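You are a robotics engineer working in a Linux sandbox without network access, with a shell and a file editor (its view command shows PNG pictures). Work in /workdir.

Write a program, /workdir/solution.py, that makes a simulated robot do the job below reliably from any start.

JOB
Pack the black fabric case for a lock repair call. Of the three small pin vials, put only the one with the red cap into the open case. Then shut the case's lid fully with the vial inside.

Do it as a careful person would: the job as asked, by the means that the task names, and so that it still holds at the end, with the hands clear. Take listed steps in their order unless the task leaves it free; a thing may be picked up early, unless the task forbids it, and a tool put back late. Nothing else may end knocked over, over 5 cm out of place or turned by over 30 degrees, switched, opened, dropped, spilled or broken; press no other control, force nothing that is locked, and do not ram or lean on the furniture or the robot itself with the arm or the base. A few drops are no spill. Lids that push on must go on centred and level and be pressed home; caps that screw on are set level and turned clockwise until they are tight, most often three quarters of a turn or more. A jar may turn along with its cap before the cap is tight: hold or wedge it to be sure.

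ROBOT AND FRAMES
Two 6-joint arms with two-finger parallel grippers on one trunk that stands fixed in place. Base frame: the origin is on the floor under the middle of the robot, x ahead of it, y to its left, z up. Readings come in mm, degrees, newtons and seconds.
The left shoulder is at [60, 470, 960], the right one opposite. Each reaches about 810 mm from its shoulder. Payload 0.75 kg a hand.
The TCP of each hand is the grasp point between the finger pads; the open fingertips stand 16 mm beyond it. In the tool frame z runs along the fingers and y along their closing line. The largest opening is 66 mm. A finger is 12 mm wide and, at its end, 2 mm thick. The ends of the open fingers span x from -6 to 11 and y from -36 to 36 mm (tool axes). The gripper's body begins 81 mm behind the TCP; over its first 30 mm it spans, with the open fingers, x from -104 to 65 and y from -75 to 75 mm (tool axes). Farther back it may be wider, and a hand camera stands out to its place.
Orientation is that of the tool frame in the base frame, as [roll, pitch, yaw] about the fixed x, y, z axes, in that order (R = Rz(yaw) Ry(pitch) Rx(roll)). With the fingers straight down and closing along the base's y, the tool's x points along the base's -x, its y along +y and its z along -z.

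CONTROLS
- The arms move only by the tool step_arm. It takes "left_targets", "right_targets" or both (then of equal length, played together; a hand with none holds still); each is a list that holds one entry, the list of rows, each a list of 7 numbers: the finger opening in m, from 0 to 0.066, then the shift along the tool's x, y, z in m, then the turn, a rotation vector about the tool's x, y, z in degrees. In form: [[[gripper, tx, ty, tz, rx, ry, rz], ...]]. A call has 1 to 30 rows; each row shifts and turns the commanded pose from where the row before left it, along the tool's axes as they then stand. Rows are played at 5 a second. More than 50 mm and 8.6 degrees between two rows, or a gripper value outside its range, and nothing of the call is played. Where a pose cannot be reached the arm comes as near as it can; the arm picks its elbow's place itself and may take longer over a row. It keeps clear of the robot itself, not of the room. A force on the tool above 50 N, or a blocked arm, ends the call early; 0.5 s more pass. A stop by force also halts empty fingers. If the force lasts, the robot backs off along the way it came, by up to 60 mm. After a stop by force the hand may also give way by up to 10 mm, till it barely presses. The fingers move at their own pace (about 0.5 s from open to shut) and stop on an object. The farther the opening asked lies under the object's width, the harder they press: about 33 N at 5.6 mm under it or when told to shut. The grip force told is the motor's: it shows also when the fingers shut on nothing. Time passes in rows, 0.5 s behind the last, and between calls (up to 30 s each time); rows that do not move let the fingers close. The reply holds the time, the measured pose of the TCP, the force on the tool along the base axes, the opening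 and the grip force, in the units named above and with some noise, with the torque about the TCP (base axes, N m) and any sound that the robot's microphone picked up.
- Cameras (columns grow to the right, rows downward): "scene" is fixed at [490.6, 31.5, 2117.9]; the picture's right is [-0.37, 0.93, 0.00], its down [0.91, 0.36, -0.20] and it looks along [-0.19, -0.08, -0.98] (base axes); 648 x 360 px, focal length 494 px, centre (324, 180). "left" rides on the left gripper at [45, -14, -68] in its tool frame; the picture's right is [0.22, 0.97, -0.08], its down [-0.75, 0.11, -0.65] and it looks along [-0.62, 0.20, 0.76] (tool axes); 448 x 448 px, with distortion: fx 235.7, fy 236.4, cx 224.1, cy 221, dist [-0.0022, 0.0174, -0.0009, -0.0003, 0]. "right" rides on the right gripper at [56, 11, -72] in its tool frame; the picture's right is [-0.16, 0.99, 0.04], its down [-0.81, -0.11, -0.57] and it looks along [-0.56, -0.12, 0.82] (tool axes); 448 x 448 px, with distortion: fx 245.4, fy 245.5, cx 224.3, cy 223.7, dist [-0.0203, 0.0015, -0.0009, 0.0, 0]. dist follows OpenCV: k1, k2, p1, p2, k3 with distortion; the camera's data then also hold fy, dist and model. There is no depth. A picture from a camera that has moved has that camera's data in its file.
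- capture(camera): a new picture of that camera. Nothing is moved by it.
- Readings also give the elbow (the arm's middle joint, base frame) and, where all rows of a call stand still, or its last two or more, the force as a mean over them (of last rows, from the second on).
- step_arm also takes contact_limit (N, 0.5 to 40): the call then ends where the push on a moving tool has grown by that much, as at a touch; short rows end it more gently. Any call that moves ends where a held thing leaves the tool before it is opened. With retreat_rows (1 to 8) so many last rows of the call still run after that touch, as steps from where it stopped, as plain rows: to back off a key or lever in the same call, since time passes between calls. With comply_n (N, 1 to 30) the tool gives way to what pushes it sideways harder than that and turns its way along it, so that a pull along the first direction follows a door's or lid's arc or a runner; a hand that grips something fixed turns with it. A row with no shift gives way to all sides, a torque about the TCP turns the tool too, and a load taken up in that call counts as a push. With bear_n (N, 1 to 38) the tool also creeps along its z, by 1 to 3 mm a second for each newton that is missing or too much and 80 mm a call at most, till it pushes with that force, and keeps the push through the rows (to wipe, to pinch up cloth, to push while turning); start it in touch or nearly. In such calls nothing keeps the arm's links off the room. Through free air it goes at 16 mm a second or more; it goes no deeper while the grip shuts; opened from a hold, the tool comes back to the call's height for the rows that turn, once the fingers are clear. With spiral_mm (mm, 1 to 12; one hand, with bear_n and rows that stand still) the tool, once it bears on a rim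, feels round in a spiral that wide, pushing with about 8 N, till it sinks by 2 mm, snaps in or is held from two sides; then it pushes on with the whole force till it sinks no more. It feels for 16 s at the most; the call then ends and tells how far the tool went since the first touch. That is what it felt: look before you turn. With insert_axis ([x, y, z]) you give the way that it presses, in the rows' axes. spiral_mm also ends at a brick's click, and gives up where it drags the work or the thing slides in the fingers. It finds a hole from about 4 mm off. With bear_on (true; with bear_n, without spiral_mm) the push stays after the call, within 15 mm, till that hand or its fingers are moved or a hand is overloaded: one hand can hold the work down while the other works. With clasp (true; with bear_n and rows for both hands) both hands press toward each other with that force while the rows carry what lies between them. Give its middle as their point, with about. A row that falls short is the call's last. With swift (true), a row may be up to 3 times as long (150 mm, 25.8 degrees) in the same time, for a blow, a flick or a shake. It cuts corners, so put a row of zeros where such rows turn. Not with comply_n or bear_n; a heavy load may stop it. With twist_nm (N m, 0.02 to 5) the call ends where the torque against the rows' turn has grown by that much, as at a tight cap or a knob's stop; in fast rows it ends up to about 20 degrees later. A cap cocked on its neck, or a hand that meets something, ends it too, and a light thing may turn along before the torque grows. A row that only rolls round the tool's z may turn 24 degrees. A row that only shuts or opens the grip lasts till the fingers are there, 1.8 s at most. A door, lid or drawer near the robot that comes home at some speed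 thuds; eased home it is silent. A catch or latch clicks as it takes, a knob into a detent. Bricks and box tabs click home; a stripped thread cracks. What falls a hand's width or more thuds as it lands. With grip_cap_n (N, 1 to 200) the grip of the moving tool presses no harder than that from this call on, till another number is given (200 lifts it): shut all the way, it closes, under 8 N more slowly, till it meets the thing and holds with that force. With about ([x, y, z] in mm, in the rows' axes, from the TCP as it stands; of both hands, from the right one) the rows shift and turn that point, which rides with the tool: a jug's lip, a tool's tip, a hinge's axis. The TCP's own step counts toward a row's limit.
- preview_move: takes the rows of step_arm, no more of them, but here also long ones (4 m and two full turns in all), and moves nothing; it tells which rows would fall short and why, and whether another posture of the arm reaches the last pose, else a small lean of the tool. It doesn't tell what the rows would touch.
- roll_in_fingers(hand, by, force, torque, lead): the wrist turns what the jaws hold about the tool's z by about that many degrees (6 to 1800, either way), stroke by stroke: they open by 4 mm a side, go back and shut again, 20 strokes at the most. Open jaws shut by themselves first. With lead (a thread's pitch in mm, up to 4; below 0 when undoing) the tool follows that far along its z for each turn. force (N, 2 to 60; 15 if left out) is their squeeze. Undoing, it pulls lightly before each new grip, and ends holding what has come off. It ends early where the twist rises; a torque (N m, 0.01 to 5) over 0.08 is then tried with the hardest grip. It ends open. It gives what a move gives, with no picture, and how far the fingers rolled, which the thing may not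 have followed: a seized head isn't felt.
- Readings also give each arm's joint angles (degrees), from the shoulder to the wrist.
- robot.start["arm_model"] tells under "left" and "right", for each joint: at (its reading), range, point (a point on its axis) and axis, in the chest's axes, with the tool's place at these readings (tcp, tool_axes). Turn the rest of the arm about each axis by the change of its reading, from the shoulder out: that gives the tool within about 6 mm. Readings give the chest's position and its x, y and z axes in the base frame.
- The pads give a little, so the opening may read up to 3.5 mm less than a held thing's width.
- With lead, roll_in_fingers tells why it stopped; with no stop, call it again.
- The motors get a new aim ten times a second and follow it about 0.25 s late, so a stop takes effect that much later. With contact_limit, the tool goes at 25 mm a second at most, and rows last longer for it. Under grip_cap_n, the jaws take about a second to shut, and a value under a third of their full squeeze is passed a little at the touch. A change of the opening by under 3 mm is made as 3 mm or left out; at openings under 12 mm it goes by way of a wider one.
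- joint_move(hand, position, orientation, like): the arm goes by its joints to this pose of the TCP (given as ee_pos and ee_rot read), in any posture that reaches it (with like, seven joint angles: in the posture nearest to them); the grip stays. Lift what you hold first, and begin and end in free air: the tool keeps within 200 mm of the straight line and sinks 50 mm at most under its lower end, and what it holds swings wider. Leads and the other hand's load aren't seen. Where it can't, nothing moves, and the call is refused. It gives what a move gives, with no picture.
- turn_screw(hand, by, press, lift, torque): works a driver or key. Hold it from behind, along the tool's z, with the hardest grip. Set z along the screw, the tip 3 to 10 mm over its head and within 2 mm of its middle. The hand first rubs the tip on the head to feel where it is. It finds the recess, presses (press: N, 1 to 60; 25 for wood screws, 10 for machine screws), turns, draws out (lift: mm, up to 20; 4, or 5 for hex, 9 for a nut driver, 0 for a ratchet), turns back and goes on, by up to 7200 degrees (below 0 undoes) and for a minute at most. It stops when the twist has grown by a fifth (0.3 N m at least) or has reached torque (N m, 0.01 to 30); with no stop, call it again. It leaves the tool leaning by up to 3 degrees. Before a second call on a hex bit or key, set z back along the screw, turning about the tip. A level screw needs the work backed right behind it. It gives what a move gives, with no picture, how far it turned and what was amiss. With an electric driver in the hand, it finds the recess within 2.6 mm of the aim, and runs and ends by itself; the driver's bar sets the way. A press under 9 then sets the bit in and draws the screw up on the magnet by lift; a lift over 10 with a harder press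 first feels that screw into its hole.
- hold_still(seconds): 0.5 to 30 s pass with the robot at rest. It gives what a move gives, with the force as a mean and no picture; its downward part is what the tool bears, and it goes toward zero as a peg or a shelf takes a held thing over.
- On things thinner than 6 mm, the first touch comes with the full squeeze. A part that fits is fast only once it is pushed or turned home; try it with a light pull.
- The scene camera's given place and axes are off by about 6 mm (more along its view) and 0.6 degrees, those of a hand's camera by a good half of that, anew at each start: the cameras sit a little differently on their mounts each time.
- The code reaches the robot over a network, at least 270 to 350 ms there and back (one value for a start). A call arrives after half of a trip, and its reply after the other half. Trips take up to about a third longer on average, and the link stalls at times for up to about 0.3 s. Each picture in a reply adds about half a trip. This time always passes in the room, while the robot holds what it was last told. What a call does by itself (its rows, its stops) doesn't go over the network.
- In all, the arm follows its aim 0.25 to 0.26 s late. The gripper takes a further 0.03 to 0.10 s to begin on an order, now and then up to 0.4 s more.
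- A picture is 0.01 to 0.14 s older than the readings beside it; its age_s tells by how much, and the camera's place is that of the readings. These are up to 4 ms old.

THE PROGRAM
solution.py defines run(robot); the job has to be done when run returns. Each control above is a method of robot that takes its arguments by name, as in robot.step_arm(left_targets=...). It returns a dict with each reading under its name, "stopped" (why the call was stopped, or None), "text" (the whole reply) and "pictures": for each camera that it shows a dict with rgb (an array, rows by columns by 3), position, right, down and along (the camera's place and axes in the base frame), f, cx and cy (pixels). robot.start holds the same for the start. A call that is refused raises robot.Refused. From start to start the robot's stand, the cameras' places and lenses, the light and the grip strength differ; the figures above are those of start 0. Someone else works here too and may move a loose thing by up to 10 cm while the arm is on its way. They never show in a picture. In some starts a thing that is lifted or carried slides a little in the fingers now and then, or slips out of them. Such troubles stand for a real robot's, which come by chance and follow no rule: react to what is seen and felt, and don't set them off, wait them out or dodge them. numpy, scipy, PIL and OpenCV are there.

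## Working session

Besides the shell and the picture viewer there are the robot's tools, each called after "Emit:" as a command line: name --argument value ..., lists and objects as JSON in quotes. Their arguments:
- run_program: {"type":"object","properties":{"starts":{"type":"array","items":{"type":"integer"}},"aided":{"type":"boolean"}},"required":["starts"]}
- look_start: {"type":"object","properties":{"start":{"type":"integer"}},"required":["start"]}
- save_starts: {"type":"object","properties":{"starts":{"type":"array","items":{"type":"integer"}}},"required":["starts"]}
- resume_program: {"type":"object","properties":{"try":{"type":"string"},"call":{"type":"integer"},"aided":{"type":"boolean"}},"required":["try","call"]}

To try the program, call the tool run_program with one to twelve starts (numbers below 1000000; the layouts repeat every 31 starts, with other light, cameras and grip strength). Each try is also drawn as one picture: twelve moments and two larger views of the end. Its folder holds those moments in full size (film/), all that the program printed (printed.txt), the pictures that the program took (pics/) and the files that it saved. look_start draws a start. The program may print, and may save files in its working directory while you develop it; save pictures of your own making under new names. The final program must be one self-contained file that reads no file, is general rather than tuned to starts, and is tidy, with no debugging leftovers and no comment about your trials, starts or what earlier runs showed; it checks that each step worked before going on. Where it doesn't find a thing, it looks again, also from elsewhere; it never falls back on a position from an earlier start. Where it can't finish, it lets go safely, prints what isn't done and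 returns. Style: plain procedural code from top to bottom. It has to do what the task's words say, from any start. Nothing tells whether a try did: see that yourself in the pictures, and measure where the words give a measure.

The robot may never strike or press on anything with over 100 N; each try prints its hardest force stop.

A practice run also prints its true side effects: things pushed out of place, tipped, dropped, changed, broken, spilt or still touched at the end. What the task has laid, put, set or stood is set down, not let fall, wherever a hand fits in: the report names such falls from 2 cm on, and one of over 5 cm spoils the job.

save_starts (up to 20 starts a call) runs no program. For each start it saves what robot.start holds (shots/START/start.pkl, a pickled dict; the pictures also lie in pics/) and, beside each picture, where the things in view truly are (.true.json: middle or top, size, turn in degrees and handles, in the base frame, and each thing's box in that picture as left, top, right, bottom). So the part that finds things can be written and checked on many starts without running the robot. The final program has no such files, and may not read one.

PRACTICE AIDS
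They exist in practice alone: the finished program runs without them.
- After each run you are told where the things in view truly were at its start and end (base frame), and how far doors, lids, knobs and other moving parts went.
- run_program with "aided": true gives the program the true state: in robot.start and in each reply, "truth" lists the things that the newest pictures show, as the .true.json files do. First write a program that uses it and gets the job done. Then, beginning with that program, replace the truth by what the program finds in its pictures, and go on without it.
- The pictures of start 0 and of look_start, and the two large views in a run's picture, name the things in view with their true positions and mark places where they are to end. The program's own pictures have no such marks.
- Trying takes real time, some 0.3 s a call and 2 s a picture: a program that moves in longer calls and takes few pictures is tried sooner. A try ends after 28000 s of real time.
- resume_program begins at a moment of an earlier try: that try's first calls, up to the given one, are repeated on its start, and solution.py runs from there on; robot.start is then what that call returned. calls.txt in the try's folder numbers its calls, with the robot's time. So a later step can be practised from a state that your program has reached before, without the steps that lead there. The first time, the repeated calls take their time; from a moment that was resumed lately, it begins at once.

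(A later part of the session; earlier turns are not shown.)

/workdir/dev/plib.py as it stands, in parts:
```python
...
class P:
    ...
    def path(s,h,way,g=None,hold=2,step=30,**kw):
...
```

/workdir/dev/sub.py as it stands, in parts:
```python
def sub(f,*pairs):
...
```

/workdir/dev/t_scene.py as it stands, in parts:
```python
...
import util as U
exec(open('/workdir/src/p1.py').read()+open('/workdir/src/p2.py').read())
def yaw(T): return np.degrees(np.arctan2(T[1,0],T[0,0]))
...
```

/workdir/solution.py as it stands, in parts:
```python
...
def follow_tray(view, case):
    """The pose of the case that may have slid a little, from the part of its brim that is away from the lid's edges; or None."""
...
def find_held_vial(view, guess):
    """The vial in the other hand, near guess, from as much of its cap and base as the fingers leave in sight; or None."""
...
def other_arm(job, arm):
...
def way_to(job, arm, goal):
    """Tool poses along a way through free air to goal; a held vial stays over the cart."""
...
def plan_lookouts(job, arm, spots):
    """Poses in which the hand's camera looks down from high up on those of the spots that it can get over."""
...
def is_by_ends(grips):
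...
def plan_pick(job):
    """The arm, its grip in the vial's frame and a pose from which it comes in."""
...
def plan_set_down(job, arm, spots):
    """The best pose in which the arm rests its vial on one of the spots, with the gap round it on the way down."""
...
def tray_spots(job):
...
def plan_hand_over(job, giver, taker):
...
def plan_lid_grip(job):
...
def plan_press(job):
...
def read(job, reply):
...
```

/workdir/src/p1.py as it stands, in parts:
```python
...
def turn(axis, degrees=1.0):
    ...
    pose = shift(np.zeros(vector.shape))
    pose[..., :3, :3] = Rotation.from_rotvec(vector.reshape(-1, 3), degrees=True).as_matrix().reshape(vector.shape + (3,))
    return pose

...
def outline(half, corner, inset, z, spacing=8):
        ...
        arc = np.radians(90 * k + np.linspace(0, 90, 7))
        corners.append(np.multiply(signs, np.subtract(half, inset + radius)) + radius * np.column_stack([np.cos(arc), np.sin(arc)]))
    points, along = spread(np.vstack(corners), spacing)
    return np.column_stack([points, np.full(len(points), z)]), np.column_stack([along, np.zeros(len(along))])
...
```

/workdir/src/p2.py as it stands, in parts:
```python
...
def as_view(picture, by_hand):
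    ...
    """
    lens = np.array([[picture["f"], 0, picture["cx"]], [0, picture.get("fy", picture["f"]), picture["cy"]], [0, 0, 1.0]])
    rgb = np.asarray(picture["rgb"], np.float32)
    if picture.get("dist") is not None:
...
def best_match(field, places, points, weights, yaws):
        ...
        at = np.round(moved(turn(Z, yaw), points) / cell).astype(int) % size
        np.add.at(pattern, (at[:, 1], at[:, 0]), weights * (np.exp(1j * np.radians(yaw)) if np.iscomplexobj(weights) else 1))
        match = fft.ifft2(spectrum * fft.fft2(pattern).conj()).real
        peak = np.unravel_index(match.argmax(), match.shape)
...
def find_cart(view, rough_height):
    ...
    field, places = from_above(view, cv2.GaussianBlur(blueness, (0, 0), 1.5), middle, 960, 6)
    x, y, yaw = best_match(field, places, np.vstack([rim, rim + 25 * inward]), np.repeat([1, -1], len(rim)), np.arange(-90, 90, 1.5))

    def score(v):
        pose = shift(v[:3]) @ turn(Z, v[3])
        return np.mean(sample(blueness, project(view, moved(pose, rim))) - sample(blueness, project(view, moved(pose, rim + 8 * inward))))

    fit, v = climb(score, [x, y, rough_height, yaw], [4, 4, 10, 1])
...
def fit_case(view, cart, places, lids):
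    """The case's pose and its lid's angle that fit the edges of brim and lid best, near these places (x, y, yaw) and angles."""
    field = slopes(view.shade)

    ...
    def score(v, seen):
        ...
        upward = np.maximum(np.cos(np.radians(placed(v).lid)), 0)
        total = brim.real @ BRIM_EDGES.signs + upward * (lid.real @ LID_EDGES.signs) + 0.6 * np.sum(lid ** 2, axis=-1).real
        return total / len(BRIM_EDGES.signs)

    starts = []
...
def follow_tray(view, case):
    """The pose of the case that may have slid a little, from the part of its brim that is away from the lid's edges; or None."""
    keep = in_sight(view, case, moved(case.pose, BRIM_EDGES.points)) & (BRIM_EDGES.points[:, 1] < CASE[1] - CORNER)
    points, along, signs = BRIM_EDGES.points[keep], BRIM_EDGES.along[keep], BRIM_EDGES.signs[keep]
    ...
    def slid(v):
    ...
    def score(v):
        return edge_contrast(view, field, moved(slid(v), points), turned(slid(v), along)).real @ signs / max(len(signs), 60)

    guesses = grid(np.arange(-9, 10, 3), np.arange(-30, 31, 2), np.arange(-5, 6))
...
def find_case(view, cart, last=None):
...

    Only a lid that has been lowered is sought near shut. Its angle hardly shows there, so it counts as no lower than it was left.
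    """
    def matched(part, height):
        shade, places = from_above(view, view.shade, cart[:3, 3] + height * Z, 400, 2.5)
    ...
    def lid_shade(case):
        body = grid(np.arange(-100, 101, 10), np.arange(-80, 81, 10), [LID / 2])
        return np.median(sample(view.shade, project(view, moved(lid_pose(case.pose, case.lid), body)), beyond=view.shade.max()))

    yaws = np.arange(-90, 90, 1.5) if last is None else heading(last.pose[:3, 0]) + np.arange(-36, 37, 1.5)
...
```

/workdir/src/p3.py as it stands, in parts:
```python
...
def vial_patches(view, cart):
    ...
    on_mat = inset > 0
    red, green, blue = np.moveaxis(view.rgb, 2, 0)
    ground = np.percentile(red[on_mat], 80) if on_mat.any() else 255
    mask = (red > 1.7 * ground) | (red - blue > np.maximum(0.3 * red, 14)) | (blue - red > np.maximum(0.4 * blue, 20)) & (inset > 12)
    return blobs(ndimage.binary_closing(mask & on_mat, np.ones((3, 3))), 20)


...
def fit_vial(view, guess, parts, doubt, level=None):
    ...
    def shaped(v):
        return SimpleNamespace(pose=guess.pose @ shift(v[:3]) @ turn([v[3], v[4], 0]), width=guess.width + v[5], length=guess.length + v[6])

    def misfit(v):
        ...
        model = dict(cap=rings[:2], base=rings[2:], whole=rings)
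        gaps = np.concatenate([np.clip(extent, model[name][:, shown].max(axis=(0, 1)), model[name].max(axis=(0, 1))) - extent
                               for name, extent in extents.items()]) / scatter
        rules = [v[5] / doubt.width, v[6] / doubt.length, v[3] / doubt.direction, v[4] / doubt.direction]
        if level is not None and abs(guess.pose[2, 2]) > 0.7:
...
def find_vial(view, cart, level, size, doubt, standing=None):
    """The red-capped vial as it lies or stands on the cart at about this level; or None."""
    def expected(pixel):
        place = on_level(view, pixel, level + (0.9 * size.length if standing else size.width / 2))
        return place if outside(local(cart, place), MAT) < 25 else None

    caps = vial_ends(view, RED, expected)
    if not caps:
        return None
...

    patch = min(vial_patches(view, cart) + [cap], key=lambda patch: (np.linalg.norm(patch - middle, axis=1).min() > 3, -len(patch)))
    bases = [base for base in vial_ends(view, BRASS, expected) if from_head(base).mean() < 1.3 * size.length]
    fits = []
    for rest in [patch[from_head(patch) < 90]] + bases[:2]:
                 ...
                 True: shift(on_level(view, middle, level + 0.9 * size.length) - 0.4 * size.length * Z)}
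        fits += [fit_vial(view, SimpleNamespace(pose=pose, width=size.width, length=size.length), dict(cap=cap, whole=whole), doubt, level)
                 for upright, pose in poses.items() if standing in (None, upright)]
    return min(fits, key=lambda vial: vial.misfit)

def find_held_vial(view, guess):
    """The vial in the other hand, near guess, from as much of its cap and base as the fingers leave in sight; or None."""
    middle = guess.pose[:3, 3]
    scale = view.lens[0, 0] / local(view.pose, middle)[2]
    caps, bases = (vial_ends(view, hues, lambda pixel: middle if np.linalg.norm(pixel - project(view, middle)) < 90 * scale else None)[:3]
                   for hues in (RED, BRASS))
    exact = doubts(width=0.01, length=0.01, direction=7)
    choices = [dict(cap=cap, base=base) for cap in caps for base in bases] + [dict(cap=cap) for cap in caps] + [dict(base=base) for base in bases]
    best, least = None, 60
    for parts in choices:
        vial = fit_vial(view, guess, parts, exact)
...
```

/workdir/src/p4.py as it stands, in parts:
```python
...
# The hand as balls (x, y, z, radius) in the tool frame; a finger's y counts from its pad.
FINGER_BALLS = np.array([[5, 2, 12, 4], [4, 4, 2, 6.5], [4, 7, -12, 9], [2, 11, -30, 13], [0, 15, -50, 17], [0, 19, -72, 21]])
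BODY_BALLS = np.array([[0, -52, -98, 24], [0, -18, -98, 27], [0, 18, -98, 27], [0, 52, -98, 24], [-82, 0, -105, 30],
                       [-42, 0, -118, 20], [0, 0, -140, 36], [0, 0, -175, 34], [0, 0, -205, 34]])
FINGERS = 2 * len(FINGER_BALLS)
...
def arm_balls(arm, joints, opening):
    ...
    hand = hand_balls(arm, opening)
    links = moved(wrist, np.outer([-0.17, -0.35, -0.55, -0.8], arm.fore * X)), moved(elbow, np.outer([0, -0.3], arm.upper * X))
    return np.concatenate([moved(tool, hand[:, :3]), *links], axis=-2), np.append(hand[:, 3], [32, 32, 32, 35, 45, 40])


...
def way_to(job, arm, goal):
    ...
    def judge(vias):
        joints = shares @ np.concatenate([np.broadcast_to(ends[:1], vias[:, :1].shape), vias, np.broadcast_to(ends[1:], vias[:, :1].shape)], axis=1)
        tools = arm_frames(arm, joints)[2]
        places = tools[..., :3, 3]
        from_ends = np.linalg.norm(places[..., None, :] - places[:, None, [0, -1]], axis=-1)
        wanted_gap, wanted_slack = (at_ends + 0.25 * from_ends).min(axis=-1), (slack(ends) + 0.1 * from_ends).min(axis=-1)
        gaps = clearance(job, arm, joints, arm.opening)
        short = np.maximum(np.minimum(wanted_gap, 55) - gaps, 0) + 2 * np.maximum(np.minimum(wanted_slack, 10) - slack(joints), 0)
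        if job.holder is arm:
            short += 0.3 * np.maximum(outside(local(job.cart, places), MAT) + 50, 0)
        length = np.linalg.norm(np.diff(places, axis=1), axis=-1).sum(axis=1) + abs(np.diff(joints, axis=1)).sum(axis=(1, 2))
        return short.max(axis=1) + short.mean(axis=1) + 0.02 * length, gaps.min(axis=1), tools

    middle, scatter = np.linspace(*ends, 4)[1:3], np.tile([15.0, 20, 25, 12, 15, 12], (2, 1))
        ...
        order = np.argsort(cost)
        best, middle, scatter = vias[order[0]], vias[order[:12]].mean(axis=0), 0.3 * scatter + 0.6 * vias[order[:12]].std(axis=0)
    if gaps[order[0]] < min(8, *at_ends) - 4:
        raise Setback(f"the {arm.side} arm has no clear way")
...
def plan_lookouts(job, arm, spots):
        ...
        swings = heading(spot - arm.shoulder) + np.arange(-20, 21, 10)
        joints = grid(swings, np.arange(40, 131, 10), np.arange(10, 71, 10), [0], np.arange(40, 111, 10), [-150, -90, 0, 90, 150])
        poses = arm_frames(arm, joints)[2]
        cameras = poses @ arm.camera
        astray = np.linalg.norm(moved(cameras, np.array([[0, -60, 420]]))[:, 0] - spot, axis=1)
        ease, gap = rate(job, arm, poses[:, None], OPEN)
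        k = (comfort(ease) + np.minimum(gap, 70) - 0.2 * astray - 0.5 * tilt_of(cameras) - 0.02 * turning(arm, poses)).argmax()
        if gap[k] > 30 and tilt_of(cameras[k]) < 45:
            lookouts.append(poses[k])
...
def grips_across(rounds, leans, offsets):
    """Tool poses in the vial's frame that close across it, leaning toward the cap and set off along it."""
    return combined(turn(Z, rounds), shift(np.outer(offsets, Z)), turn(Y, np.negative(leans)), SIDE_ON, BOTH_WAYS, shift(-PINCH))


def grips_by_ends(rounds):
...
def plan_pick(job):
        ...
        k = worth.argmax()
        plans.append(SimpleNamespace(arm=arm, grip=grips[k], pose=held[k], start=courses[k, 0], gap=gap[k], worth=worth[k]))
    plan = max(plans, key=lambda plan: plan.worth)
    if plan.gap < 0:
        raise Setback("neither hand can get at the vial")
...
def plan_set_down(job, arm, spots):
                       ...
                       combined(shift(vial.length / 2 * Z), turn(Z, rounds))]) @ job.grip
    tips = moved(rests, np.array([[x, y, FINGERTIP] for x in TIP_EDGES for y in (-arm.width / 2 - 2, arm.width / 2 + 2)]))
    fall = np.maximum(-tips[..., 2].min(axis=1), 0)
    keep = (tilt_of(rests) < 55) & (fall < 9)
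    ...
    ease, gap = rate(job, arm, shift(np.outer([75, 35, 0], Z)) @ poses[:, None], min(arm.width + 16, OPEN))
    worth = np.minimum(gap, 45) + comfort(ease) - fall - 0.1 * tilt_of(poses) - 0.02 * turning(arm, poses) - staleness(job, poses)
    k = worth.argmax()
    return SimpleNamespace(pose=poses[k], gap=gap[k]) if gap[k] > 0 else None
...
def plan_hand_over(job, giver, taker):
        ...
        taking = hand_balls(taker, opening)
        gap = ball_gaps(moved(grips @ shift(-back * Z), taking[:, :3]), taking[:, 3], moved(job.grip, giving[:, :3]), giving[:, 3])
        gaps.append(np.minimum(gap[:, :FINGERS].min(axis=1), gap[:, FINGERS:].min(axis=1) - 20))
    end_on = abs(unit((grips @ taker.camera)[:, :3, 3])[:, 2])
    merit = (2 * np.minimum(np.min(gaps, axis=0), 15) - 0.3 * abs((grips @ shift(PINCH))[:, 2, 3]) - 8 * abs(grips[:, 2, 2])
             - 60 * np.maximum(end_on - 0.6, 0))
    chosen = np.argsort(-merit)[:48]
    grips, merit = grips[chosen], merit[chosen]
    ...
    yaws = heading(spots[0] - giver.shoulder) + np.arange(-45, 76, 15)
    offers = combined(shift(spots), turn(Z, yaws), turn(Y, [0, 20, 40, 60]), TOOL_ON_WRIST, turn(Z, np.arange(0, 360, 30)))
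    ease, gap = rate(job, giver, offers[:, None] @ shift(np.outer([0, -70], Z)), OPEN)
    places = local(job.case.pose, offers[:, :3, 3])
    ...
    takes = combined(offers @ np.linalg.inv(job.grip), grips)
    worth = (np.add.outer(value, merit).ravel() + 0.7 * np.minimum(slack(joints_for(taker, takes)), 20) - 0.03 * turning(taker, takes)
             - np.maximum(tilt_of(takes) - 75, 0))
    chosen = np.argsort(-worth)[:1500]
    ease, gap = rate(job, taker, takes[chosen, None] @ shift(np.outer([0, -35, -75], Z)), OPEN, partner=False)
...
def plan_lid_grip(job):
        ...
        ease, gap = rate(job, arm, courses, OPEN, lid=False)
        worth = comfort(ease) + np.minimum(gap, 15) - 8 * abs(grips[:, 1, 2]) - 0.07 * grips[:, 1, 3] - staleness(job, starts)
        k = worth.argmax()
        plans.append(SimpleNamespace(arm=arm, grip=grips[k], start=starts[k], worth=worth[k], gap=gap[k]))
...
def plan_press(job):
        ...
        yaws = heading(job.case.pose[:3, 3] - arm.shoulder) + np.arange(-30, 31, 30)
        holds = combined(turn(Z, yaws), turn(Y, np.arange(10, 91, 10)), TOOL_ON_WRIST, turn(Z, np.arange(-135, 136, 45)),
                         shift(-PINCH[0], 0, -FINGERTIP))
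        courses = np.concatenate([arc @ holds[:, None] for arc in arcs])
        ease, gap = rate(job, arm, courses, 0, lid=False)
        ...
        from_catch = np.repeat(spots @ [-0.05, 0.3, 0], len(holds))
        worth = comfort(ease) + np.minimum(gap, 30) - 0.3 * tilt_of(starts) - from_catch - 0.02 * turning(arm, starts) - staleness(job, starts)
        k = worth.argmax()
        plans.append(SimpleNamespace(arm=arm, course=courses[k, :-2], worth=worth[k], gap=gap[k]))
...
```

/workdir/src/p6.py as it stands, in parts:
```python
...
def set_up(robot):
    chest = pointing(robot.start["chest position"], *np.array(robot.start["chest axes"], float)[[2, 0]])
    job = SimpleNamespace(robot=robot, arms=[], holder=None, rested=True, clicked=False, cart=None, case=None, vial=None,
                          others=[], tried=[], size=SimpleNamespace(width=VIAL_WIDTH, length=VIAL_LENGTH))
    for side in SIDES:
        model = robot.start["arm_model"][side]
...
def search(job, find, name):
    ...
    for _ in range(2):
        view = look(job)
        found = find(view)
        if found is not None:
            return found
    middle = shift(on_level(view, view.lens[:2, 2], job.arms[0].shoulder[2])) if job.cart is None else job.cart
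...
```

```bash
cd /workdir && cp solution.py dev/ref_solution.py && cp -r src dev/src_ref && python3 - <<'E'
import sys; sys.path.insert(0,'dev')
from sub import sub
sub('src/p1.py',
'''    pose[..., :3, :3] = Rotation.from_rotvec(vector.reshape(-1, 3), degrees=True).as_matrix().reshape(vector.shape + (3,))
''','''    rotation = Rotation.from_rotvec(vector.reshape(-1, 3), degrees=True)
    pose[..., :3, :3] = rotation.as_matrix().reshape(vector.shape + (3,))
''',
'''        corners.append(np.multiply(signs, np.subtract(half, inset + radius)) + radius * np.column_stack([np.cos(arc), np.sin(arc)]))
''','''        centre = np.multiply(signs, np.subtract(half, inset + radius))
        corners.append(centre + radius * np.column_stack([np.cos(arc), np.sin(arc)]))
''')
sub('src/p2.py',
'''    lens = np.array([[picture["f"], 0, picture["cx"]], [0, picture.get("fy", picture["f"]), picture["cy"]], [0, 0, 1.0]])
''','''    fx, fy = picture["f"], picture.get("fy", picture["f"])
    lens = np.array([[fx, 0, picture["cx"]], [0, fy, picture["cy"]], [0, 0, 1.0]])
''',
'''        np.add.at(pattern, (at[:, 1], at[:, 0]), weights * (np.exp(1j * np.radians(yaw)) if np.iscomplexobj(weights) else 1))
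''','''        phase = np.exp(1j * np.radians(yaw)) if np.iscomplexobj(weights) else 1
        np.add.at(pattern, (at[:, 1], at[:, 0]), weights * phase)
''',
'''    x, y, yaw = best_match(field, places, np.vstack([rim, rim + 25 * inward]), np.repeat([1, -1], len(rim)), np.arange(-90, 90, 1.5))
''','''    points, weights = np.vstack([rim, rim + 25 * inward]), np.repeat([1, -1], len(rim))
    x, y, yaw = best_match(field, places, points, weights, np.arange(-90, 90, 1.5))
''',
'''        return np.mean(sample(blueness, project(view, moved(pose, rim))) - sample(blueness, project(view, moved(pose, rim + 8 * inward))))
''','''        on_rim, on_mat = (sample(blueness, project(view, moved(pose, rim + inset * inward))) for inset in (0, 8))
        return np.mean(on_rim - on_mat)
''',
'''    """The case's pose and its lid's angle that fit the edges of brim and lid best, near these places (x, y, yaw) and angles."""
''','''    """The case that fits the edges of brim and lid best, near these places (x, y, yaw) and angles of the lid."""
''',
'''        total = brim.real @ BRIM_EDGES.signs + upward * (lid.real @ LID_EDGES.signs) + 0.6 * np.sum(lid ** 2, axis=-1).real
        return total / len(BRIM_EDGES.signs)
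''','''        signed = brim.real @ BRIM_EDGES.signs + upward * (lid.real @ LID_EDGES.signs)
        return (signed + 0.6 * np.sum(lid ** 2, axis=-1).real) / len(BRIM_EDGES.signs)
''',
'''    """The pose of the case that may have slid a little, from the part of its brim that is away from the lid's edges; or None."""
''','''    """The pose of the case that may have slid a little, from its brim away from the lid's edges; or None."""
''',
'''        return edge_contrast(view, field, moved(slid(v), points), turned(slid(v), along)).real @ signs / max(len(signs), 60)
''','''        brim = edge_contrast(view, field, moved(slid(v), points), turned(slid(v), along))
        return brim.real @ signs / max(len(signs), 60)
''',
'''    Only a lid that has been lowered is sought near shut. Its angle hardly shows there, so it counts as no lower than it was left.
''','''    Only a lid that has been lowered is sought near shut. Its angle hardly shows there, so it counts as no lower than
    it was left.
''',
'''        return np.median(sample(view.shade, project(view, moved(lid_pose(case.pose, case.lid), body)), beyond=view.shade.max()))
''','''        pixels = project(view, moved(lid_pose(case.pose, case.lid), body))
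        return np.median(sample(view.shade, pixels, beyond=view.shade.max()))
''')
sub('src/p3.py',
'''    red, green, blue = np.moveaxis(view.rgb, 2, 0)
''','''    red, blue = view.rgb[..., 0], view.rgb[..., 2]
''',
'''    mask = (red > 1.7 * ground) | (red - blue > np.maximum(0.3 * red, 14)) | (blue - red > np.maximum(0.4 * blue, 20)) & (inset > 12)
    return blobs(ndimage.binary_closing(mask & on_mat, np.ones((3, 3))), 20)
''','''    bright, warm = red > 1.7 * ground, red - blue > np.maximum(0.3 * red, 14)
    cool = (blue - red > np.maximum(0.4 * blue, 20)) & (inset > 12)
    return blobs(ndimage.binary_closing((bright | warm | cool) & on_mat, np.ones((3, 3))), 20)
''',
'''        return SimpleNamespace(pose=guess.pose @ shift(v[:3]) @ turn([v[3], v[4], 0]), width=guess.width + v[5], length=guess.length + v[6])
''','''        pose = guess.pose @ shift(v[:3]) @ turn([v[3], v[4], 0])
        return SimpleNamespace(pose=pose, width=guess.width + v[5], length=guess.length + v[6])
''',
'''        gaps = np.concatenate([np.clip(extent, model[name][:, shown].max(axis=(0, 1)), model[name].max(axis=(0, 1))) - extent
                               for name, extent in extents.items()]) / scatter
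''','''        bounds = {name: (model[name][:, shown].max(axis=(0, 1)), model[name].max(axis=(0, 1))) for name in extents}
        gaps = np.concatenate([np.clip(extent, *bounds[name]) - extent for name, extent in extents.items()]) / scatter
''',
'''    patch = min(vial_patches(view, cart) + [cap], key=lambda patch: (np.linalg.norm(patch - middle, axis=1).min() > 3, -len(patch)))
''','''    patch = min(vial_patches(view, cart) + [cap],
                key=lambda patch: (np.linalg.norm(patch - middle, axis=1).min() > 3, -len(patch)))
''',
'''        fits += [fit_vial(view, SimpleNamespace(pose=pose, width=size.width, length=size.length), dict(cap=cap, whole=whole), doubt, level)
                 for upright, pose in poses.items() if standing in (None, upright)]
''','''        guesses = [SimpleNamespace(pose=pose, width=size.width, length=size.length)
                   for upright, pose in poses.items() if standing in (None, upright)]
        fits += [fit_vial(view, guess, dict(cap=cap, whole=whole), doubt, level) for guess in guesses]
''',
'''    """The vial in the other hand, near guess, from as much of its cap and base as the fingers leave in sight; or None."""
''','''    """The vial in the other hand, near guess, from as much of its cap and base as is in sight; or None."""
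''',
'''    caps, bases = (vial_ends(view, hues, lambda pixel: middle if np.linalg.norm(pixel - project(view, middle)) < 90 * scale else None)[:3]
                   for hues in (RED, BRASS))
''','''
    def expected(pixel):
        return middle if np.linalg.norm(pixel - project(view, middle)) < 90 * scale else None

    caps, bases = (vial_ends(view, hues, expected)[:3] for hues in (RED, BRASS))
''',
'''    choices = [dict(cap=cap, base=base) for cap in caps for base in bases] + [dict(cap=cap) for cap in caps] + [dict(base=base) for base in bases]
''','''    choices = [dict(cap=cap, base=base) for cap in caps for base in bases]
    choices += [dict(cap=cap) for cap in caps] + [dict(base=base) for base in bases]
''')
sub('src/p4.py',
'''FINGER_BALLS = np.array([[5, 2, 12, 4], [4, 4, 2, 6.5], [4, 7, -12, 9], [2, 11, -30, 13], [0, 15, -50, 17], [0, 19, -72, 21]])
''','''FINGER_BALLS = np.array([[5, 2, 12, 4], [4, 4, 2, 6.5], [4, 7, -12, 9], [2, 11, -30, 13], [0, 15, -50, 17],
                         [0, 19, -72, 21]])
''',
'''    links = moved(wrist, np.outer([-0.17, -0.35, -0.55, -0.8], arm.fore * X)), moved(elbow, np.outer([0, -0.3], arm.upper * X))
    return np.concatenate([moved(tool, hand[:, :3]), *links], axis=-2), np.append(hand[:, 3], [32, 32, 32, 35, 45, 40])
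''','''    forearm = moved(wrist, np.outer([-0.17, -0.35, -0.55, -0.8], arm.fore * X))
    upper_arm = moved(elbow, np.outer([0, -0.3], arm.upper * X))
    middles = np.concatenate([moved(tool, hand[:, :3]), forearm, upper_arm], axis=-2)
    return middles, np.append(hand[:, 3], [32, 32, 32, 35, 45, 40])
''',
'''        joints = shares @ np.concatenate([np.broadcast_to(ends[:1], vias[:, :1].shape), vias, np.broadcast_to(ends[1:], vias[:, :1].shape)], axis=1)
''','''        joints = shares[:, 1:3] @ vias + shares[:, [0, 3]] @ ends
''',
'''        wanted_gap, wanted_slack = (at_ends + 0.25 * from_ends).min(axis=-1), (slack(ends) + 0.1 * from_ends).min(axis=-1)
''','''        wanted_gap = (at_ends + 0.25 * from_ends).min(axis=-1, initial=55)
        wanted_slack = (slack(ends) + 0.1 * from_ends).min(axis=-1, initial=10)
''',
'''        short = np.maximum(np.minimum(wanted_gap, 55) - gaps, 0) + 2 * np.maximum(np.minimum(wanted_slack, 10) - slack(joints), 0)
''','''        short = np.maximum(wanted_gap - gaps, 0) + 2 * np.maximum(wanted_slack - slack(joints), 0)
''',
'''        length = np.linalg.norm(np.diff(places, axis=1), axis=-1).sum(axis=1) + abs(np.diff(joints, axis=1)).sum(axis=(1, 2))
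''','''        length = np.linalg.norm(np.diff(places, axis=1), axis=-1).sum(axis=1)
        length += abs(np.diff(joints, axis=1)).sum(axis=(1, 2))
''',
'''        best, middle, scatter = vias[order[0]], vias[order[:12]].mean(axis=0), 0.3 * scatter + 0.6 * vias[order[:12]].std(axis=0)
''','''        good = vias[order[:12]]
        best, middle, scatter = good[0], good.mean(axis=0), 0.3 * scatter + 0.6 * good.std(axis=0)
''',
'''        joints = grid(swings, np.arange(40, 131, 10), np.arange(10, 71, 10), [0], np.arange(40, 111, 10), [-150, -90, 0, 90, 150])
''','''        joints = grid(swings, np.arange(40, 131, 10), np.arange(10, 71, 10),
                      [0], np.arange(40, 111, 10), [-150, -90, 0, 90, 150])
''',
'''        k = (comfort(ease) + np.minimum(gap, 70) - 0.2 * astray - 0.5 * tilt_of(cameras) - 0.02 * turning(arm, poses)).argmax()
''','''        worth = comfort(ease) + np.minimum(gap, 70) - 0.2 * astray - 0.5 * tilt_of(cameras) - 0.02 * turning(arm, poses)
        k = worth.argmax()
''',
'''    return combined(turn(Z, rounds), shift(np.outer(offsets, Z)), turn(Y, np.negative(leans)), SIDE_ON, BOTH_WAYS, shift(-PINCH))
''','''    return combined(turn(Z, rounds), shift(np.outer(offsets, Z)), turn(Y, np.negative(leans)),
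                    SIDE_ON, BOTH_WAYS, shift(-PINCH))
''',
'''        plans.append(SimpleNamespace(arm=arm, grip=grips[k], pose=held[k], start=courses[k, 0], gap=gap[k], worth=worth[k]))
''','''        plans.append(SimpleNamespace(arm=arm, grip=grips[k], pose=held[k], start=courses[k, 0],
                                     worth=worth[k], gap=gap[k]))
''',
'''    tips = moved(rests, np.array([[x, y, FINGERTIP] for x in TIP_EDGES for y in (-arm.width / 2 - 2, arm.width / 2 + 2)]))
''','''    tips = moved(rests, grid(TIP_EDGES, [-arm.width / 2 - 2, arm.width / 2 + 2], [FINGERTIP]))
''',
'''    worth = np.minimum(gap, 45) + comfort(ease) - fall - 0.1 * tilt_of(poses) - 0.02 * turning(arm, poses) - staleness(job, poses)
''','''    worth = (np.minimum(gap, 45) + comfort(ease) - fall - 0.1 * tilt_of(poses)
             - 0.02 * turning(arm, poses) - staleness(job, poses))
''',
'''        gap = ball_gaps(moved(grips @ shift(-back * Z), taking[:, :3]), taking[:, 3], moved(job.grip, giving[:, :3]), giving[:, 3])
''','''        gap = ball_gaps(moved(grips @ shift(-back * Z), taking[:, :3]), taking[:, 3],
                        moved(job.grip, giving[:, :3]), giving[:, 3])
''',
'''    merit = (2 * np.minimum(np.min(gaps, axis=0), 15) - 0.3 * abs((grips @ shift(PINCH))[:, 2, 3]) - 8 * abs(grips[:, 2, 2])
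             - 60 * np.maximum(end_on - 0.6, 0))
''','''    merit = (2 * np.minimum(np.min(gaps, axis=0), 15) - 0.3 * abs((grips @ shift(PINCH))[:, 2, 3])
             - 8 * abs(grips[:, 2, 2]) - 60 * np.maximum(end_on - 0.6, 0))
''',
'''    offers = combined(shift(spots), turn(Z, yaws), turn(Y, [0, 20, 40, 60]), TOOL_ON_WRIST, turn(Z, np.arange(0, 360, 30)))
''','''    offers = combined(shift(spots), turn(Z, yaws), turn(Y, [0, 20, 40, 60]), TOOL_ON_WRIST, turn(Z, rounds[::2]))
''',
'''    worth = (np.add.outer(value, merit).ravel() + 0.7 * np.minimum(slack(joints_for(taker, takes)), 20) - 0.03 * turning(taker, takes)
             - np.maximum(tilt_of(takes) - 75, 0))
''','''    worth = (np.add.outer(value, merit).ravel() + 0.7 * np.minimum(slack(joints_for(taker, takes)), 20)
             - 0.03 * turning(taker, takes) - np.maximum(tilt_of(takes) - 75, 0))
''',
'''        worth = comfort(ease) + np.minimum(gap, 15) - 8 * abs(grips[:, 1, 2]) - 0.07 * grips[:, 1, 3] - staleness(job, starts)
''','''        worth = (comfort(ease) + np.minimum(gap, 15) - 8 * abs(grips[:, 1, 2]) - 0.07 * grips[:, 1, 3]
                 - staleness(job, starts))
''',
'''        holds = combined(turn(Z, yaws), turn(Y, np.arange(10, 91, 10)), TOOL_ON_WRIST, turn(Z, np.arange(-135, 136, 45)),
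                         shift(-PINCH[0], 0, -FINGERTIP))
''','''        holds = combined(turn(Z, yaws), turn(Y, np.arange(10, 91, 10)), TOOL_ON_WRIST,
                         turn(Z, np.arange(-135, 136, 45)), shift(-PINCH[0], 0, -FINGERTIP))
''',
'''        worth = comfort(ease) + np.minimum(gap, 30) - 0.3 * tilt_of(starts) - from_catch - 0.02 * turning(arm, starts) - staleness(job, starts)
''','''        worth = (comfort(ease) + np.minimum(gap, 30) - 0.3 * tilt_of(starts) - from_catch
                 - 0.02 * turning(arm, starts) - staleness(job, starts))
''')
sub('src/p6.py',
'''    job = SimpleNamespace(robot=robot, arms=[], holder=None, rested=True, clicked=False, cart=None, case=None, vial=None,
                          others=[], tried=[], size=SimpleNamespace(width=VIAL_WIDTH, length=VIAL_LENGTH))
''','''    job = SimpleNamespace(robot=robot, arms=[], holder=None, rested=True, clicked=False, cart=None, case=None,
                          vial=None, others=[], tried=[], size=SimpleNamespace(width=VIAL_WIDTH, length=VIAL_LENGTH))
''',
'''    view = look(job)
    job.others = np.array([on_level(view, patch.mean(axis=0), job.cart[2, 3] + 15) for patch in vial_patches(view, job.cart)])
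    job.vial = search(job, lambda view: find_vial(view, job.cart, job.cart[2, 3], job.size, doubts()), "the red-capped vial")
''','''    view, level = look(job), job.cart[2, 3]
    job.others = np.array([on_level(view, patch.mean(axis=0), level + 15) for patch in vial_patches(view, job.cart)])
    job.vial = search(job, lambda view: find_vial(view, job.cart, level, job.size, doubts()), "the red-capped vial")
''')
for k in range(1,7):
    f=f'src/p{k}.py'; s=open(f).read().strip('\n')
    open(f,'w').write(s+('\n\n\n' if k<6 else '\n'))
E
./build.sh && awk 'length>120 {print FILENAME":"FNR": "$0}' solution.py; grep -n -B3 -A1 '^# ------\|^RING' solution.py | cut -c1-80; cat dev/t_pick.py; ls dev
```

```text
41-    """A step did not work; the text says what was seen or felt."""
42-
43-
44:# ---------------------------------------------------------------- geometry
45-
--
159-    return max(maxima, key=lambda found: found[0])
160-
161-
162:# ---------------------------------------------------------------- seeing
163-
--
413-    return best_of(climb(lambda offset: score(offset, field), guess, [1, 1, 
414-
415-
416:RING = np.column_stack([np.cos(np.arange(24) * np.pi / 12), np.sin(np.arange
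417-
--
545-    return best
546-
547-
548:# ---------------------------------------------------------------- planning
549-
--
911-    return plan
912-
913-
914:# ---------------------------------------------------------------- moving
915-
--
1034-        park(job, arm)
1035-
1036-
1037:# ---------------------------------------------------------------- the job
1038-
import sys; sys.path.insert(0,'/workdir/dev')
from t_plan import *
for s in range(31):
    job=mk(s); p=plan_pick(job); cam=p.start@p.arm.camera; q=local(cam,job.vial.pose[:3,3])
    print(f'{s}:{p.arm.side[0]} e{int(is_by_ends(p.grip))} t{tilt_of(p.start):.0f} g{p.gap:.0f} s{slack(joints_for(p.arm,p.start)):.0f} a{np.degrees(np.arctan2(-q[1],q[2])):.0f}',end=' | ')
blindmode.py
calmode.py
dropmode.py
exp1.py
feas.py
fing.pkl
footer.py
held.sh
kin.py
lag.py
lg.py
lidmode.py
lookmode.py
lowset.pkl
mkset.py
ov.py
p3_old.py
plib.py
probe1.py
probe2.py
probe3.py
probe4.py
rect.py
ref_solution.py
show.sh
src_ref
src_v1
src_v2
stat.py
sub.py
t_cal.py
t_cal2.py
t_col.py
t_drag.py
t_drag2.py
t_fing.py
t_fing2.py
t_fit.py
t_fit2.py
t_flip.py
t_flip2.py
t_flip3.py
t_fp.py
t_geo.py
t_held.py
t_held2.py
t_lid.py
t_lid2.py
t_lid3.py
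t_lid4.py
t_look.py
t_low.py
t_lowcase.py
t_one.py
t_part.py
t_pick.py
t_plan.py
t_plan2.py
t_press.py
t_scan.py
t_scene.py
t_shape.py
t_shut.py
t_size.py
t_track.py
t_track2.py
t_track3.py
t_v3.py
t_vial.py
t_vial2.py
tips.py
util.py
```

```bash
cd /workdir && cat dev/t_plan.py | head -50; cat dev/dropmode.py dev/lidmode.py dev/blindmode.py dev/lookmode.py
```

```text
import sys,time,pickle; sys.path.insert(0,'/workdir/dev')
import util as U
exec(''.join(open(f'/workdir/src/p{i}.py').read() for i in (1,2,3,4,5,6)))
class R:
    def capture(s,camera): return s.start
def mk(s):
    r=R(); r.start=pickle.load(open(f'/workdir/shots/{s}/start.pkl','rb')); job=set_up(r); locate_case(job); locate_vials(job); return job
def I(x): return np.round(x).astype(int).tolist()
def go(job,arm,goal):
    t=time.time(); w=way_to(job,arm,goal); g=clearance(job,arm,joints_for(arm,w),arm.opening); arm.pose=goal
    return f'[{g[0]:.0f} {g.min():.0f} {g[-1]:.0f} L{np.linalg.norm(np.diff(w[:,:3,3],axis=0),axis=1).sum():.0f} {time.time()-t:.1f}s]'
if __name__=='__main__':
  for s in map(int,sys.argv[1:]) if sys.argv[1:] else range(31):
    job=mk(s); p=plan_pick(job); arm=p.arm; ends=abs(p.grip[2,1])>.9
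    out=f'{s} {arm.side} ends={int(ends)} tilt {tilt_of(p.start):.0f} gap {p.gap:.0f} ease {p.ease:.0f} q{I(joints_for(arm,p.start))} '+go(job,arm,p.start)
    job.holder=arm; job.grip=p.grip; arm.width=job.vial.length if ends else 21; arm.opening=arm.width
    t=time.time(); d=plan_set_down(job,arm,tray_spots(job)); out+=f' direct {None if d is None else round(d.gap)} {time.time()-t:.1f}s'
    if d is None or d.gap<25:
        tk=other_arm(job,arm); t=time.time(); h=plan_hand_over(job,arm,tk); take=h.offer@np.linalg.inv(job.grip)@h.grip
        out+=f'\n   over {I(local(job.case.pose,h.offer[:3,3]))} merit {h.merit:.0f} gap {h.gap:.0f} V{np.degrees(np.arccos(np.clip(h.offer[:3,2]@take[:3,2],-1,1))):.0f} {I(joints_for(arm,h.offer))} {I(joints_for(tk,take))} {time.time()-t:.1f}s '+go(job,arm,h.offer)+go(job,tk,take@shift(-75*Z))
        tk.pose=take; arm.pose=h.offer@shift(-70*Z); job.holder=tk; job.grip=h.grip; tk.width=tk.opening=20; out+=go(job,arm,arm.home); arm=tk
        d=plan_set_down(job,arm,tray_spots(job))
    out+=f'\n   down {I(local(job.case.pose,d.pose[:3,3]))} tilt {tilt_of(d.pose):.0f} gap {d.gap:.0f} {I(joints_for(arm,d.pose))} '+go(job,arm,shift(75*Z)@d.pose)
    print(out,flush=True)

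# ---- drop experiment
def run(robot):
    r=_R(robot)
    try:
        job=set_up(r); locate_case(job); locate_vials(job); pick(job); hand_over(job)
        arm=job.holder; k=int(job.case.pose[0,3])%2
        now=(arm.pose@np.linalg.inv(job.grip))[:3,3]
        goal=moved(job.case.pose,np.array([[-20,0,280.]]))[0]
        move(job,arm,[shift(goal-now)@arm.aim]); job.holder=None; set_fingers(job,arm,OPEN); r.hold_still(seconds=2); park(job,arm)
        locate_case(job); locate_vials(job); print('landed',_I(local(job.case.pose,job.vial.pose[:3,3])),_I(job.vial.pose[:3,2],1),'repick',k)
        if k:
            pick(job); set_down(job,plan_set_down(job,job.holder,tray_spots(job)))
        persist(job,shut_lid,3)
    except Exception as e:
        _p(_tb.format_exc()); print('EXC',repr(e))
    open('dbg.txt','w').write('\n'.join(_L)+'\n')

# ---- lid only, with truth along the way
def pack_vial(job):
    locate_case(job); locate_vials(job)

# ---- scene camera blinded for the first search of each kind
_fv,_fc,_fk=find_vial,find_case,find_cart
_blind=dict(v=2,c=2,k=2)
def _b(key,f):
    def g(view,*a,**k):
        if view.rgb.shape[0]!=view.rgb.shape[1] and _blind[key]:
            _blind[key]-=1; return None
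        r=f(view,*a,**k)
        if view.rgb.shape[0]==view.rgb.shape[1] and key!='v': _p('hand',key,None if r is None else _I(r[:3,3]) if key=='k' else (_I(r.pose[:3,3]),round(heading(r.pose[:3,0])),round(r.lid),round(r.fit,2)))
        return r
    return g
find_vial,find_case,find_cart=_b('v',_fv),_b('c',_fc),_b('k',_fk)
_su=set_up
def set_up(robot):
    job=_su(robot)
    y=[t for t in robot.start['truth'] if 'top' in t][0]['top'][1]
    if y>-100: _blind['c']=_blind['k']=0
    return job


def run(robot):
    job=set_up(robot); locate_case(job); locate_vials(job)
    for arm in job.arms:
        for lookout in plan_lookouts(job, arm, moved(job.cart, np.outer([220, 0, -220], Y) * np.sign(arm.shoulder[1]))):
            travel(job, arm, lookout); look(job,arm)
        park(job,arm)
```

```bash
cd /workdir && cat > dev/t_same.py <<'E'
import sys,pickle,importlib.util,numpy as np
from multiprocessing import Pool
def load(p):
    g={}; exec(open(p).read(),g); return type('M',(),{k:staticmethod(v) if callable(v) else v for k,v in g.items() if not k.startswith('__')})
class R:
    def capture(s,camera): return s.start
def chain(M,s):
    out=[]
    r=R(); r.start=pickle.load(open(f'/workdir/shots/{s}/start.pkl','rb')); job=M.set_up(r); M.locate_case(job); M.locate_vials(job)
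    out+=[job.cart,job.case.pose,job.case.lid,job.vial.pose,job.others]
    v=M.look(job); out.append(M.follow_tray(v,job.case)); h=M.find_held_vial(v,job.vial); out.append(0 if h is None else h.pose)
    out.append(np.array(M.plan_lookouts(job,job.arms[0],job.cart[None,:3,3])))
    p=M.plan_pick(job); arm=p.arm; out+=[p.start,M.way_to(job,arm,p.start)]; arm.pose=p.start
    job.holder=arm; job.grip=p.grip; arm.width=job.vial.length if M.is_by_ends(p.grip) else 21; arm.opening=arm.width
    d=M.plan_set_down(job,arm,M.tray_spots(job)); out.append(0 if d is None else d.pose)
    if d is None or d.gap<25:
        h=M.plan_hand_over(job,arm,M.other_arm(job,arm)); out+=[h.offer,h.grip]
    arm.pose=arm.home; job.holder=None
    out.append(M.plan_lid_grip(job).start); job.case.lid=45; out.append(M.plan_press(job).course)
    return out
def one(s):
    a,b=chain(load('/workdir/dev/ref_solution.py'),s),chain(load('/workdir/solution.py'),s)
    return s,max(np.abs(np.subtract(x,y)).max(initial=0) for x,y in zip(a,b)),len(a)==len(b)
if __name__=='__main__':
    with Pool(4) as P: print(P.map(one,[0,1,2,3,5,12,18,20]))
E
OMP_NUM_THREADS=1 python3 dev/t_same.py
```

```text
[(0, np.float64(2.2737367544323206e-13), True), (1, np.float64(2.2737367544323206e-13), True), (2, np.float64(2.2737367544323206e-13), True), (3, np.float64(2.2737367544323206e-13), True), (5, np.float64(2.2737367544323206e-13), True), (12, np.float64(1.1368683772161603e-13), True), (18, np.float64(2.2737367544323206e-13), True), (20, np.float64(2.2737367544323206e-13), True)]
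```

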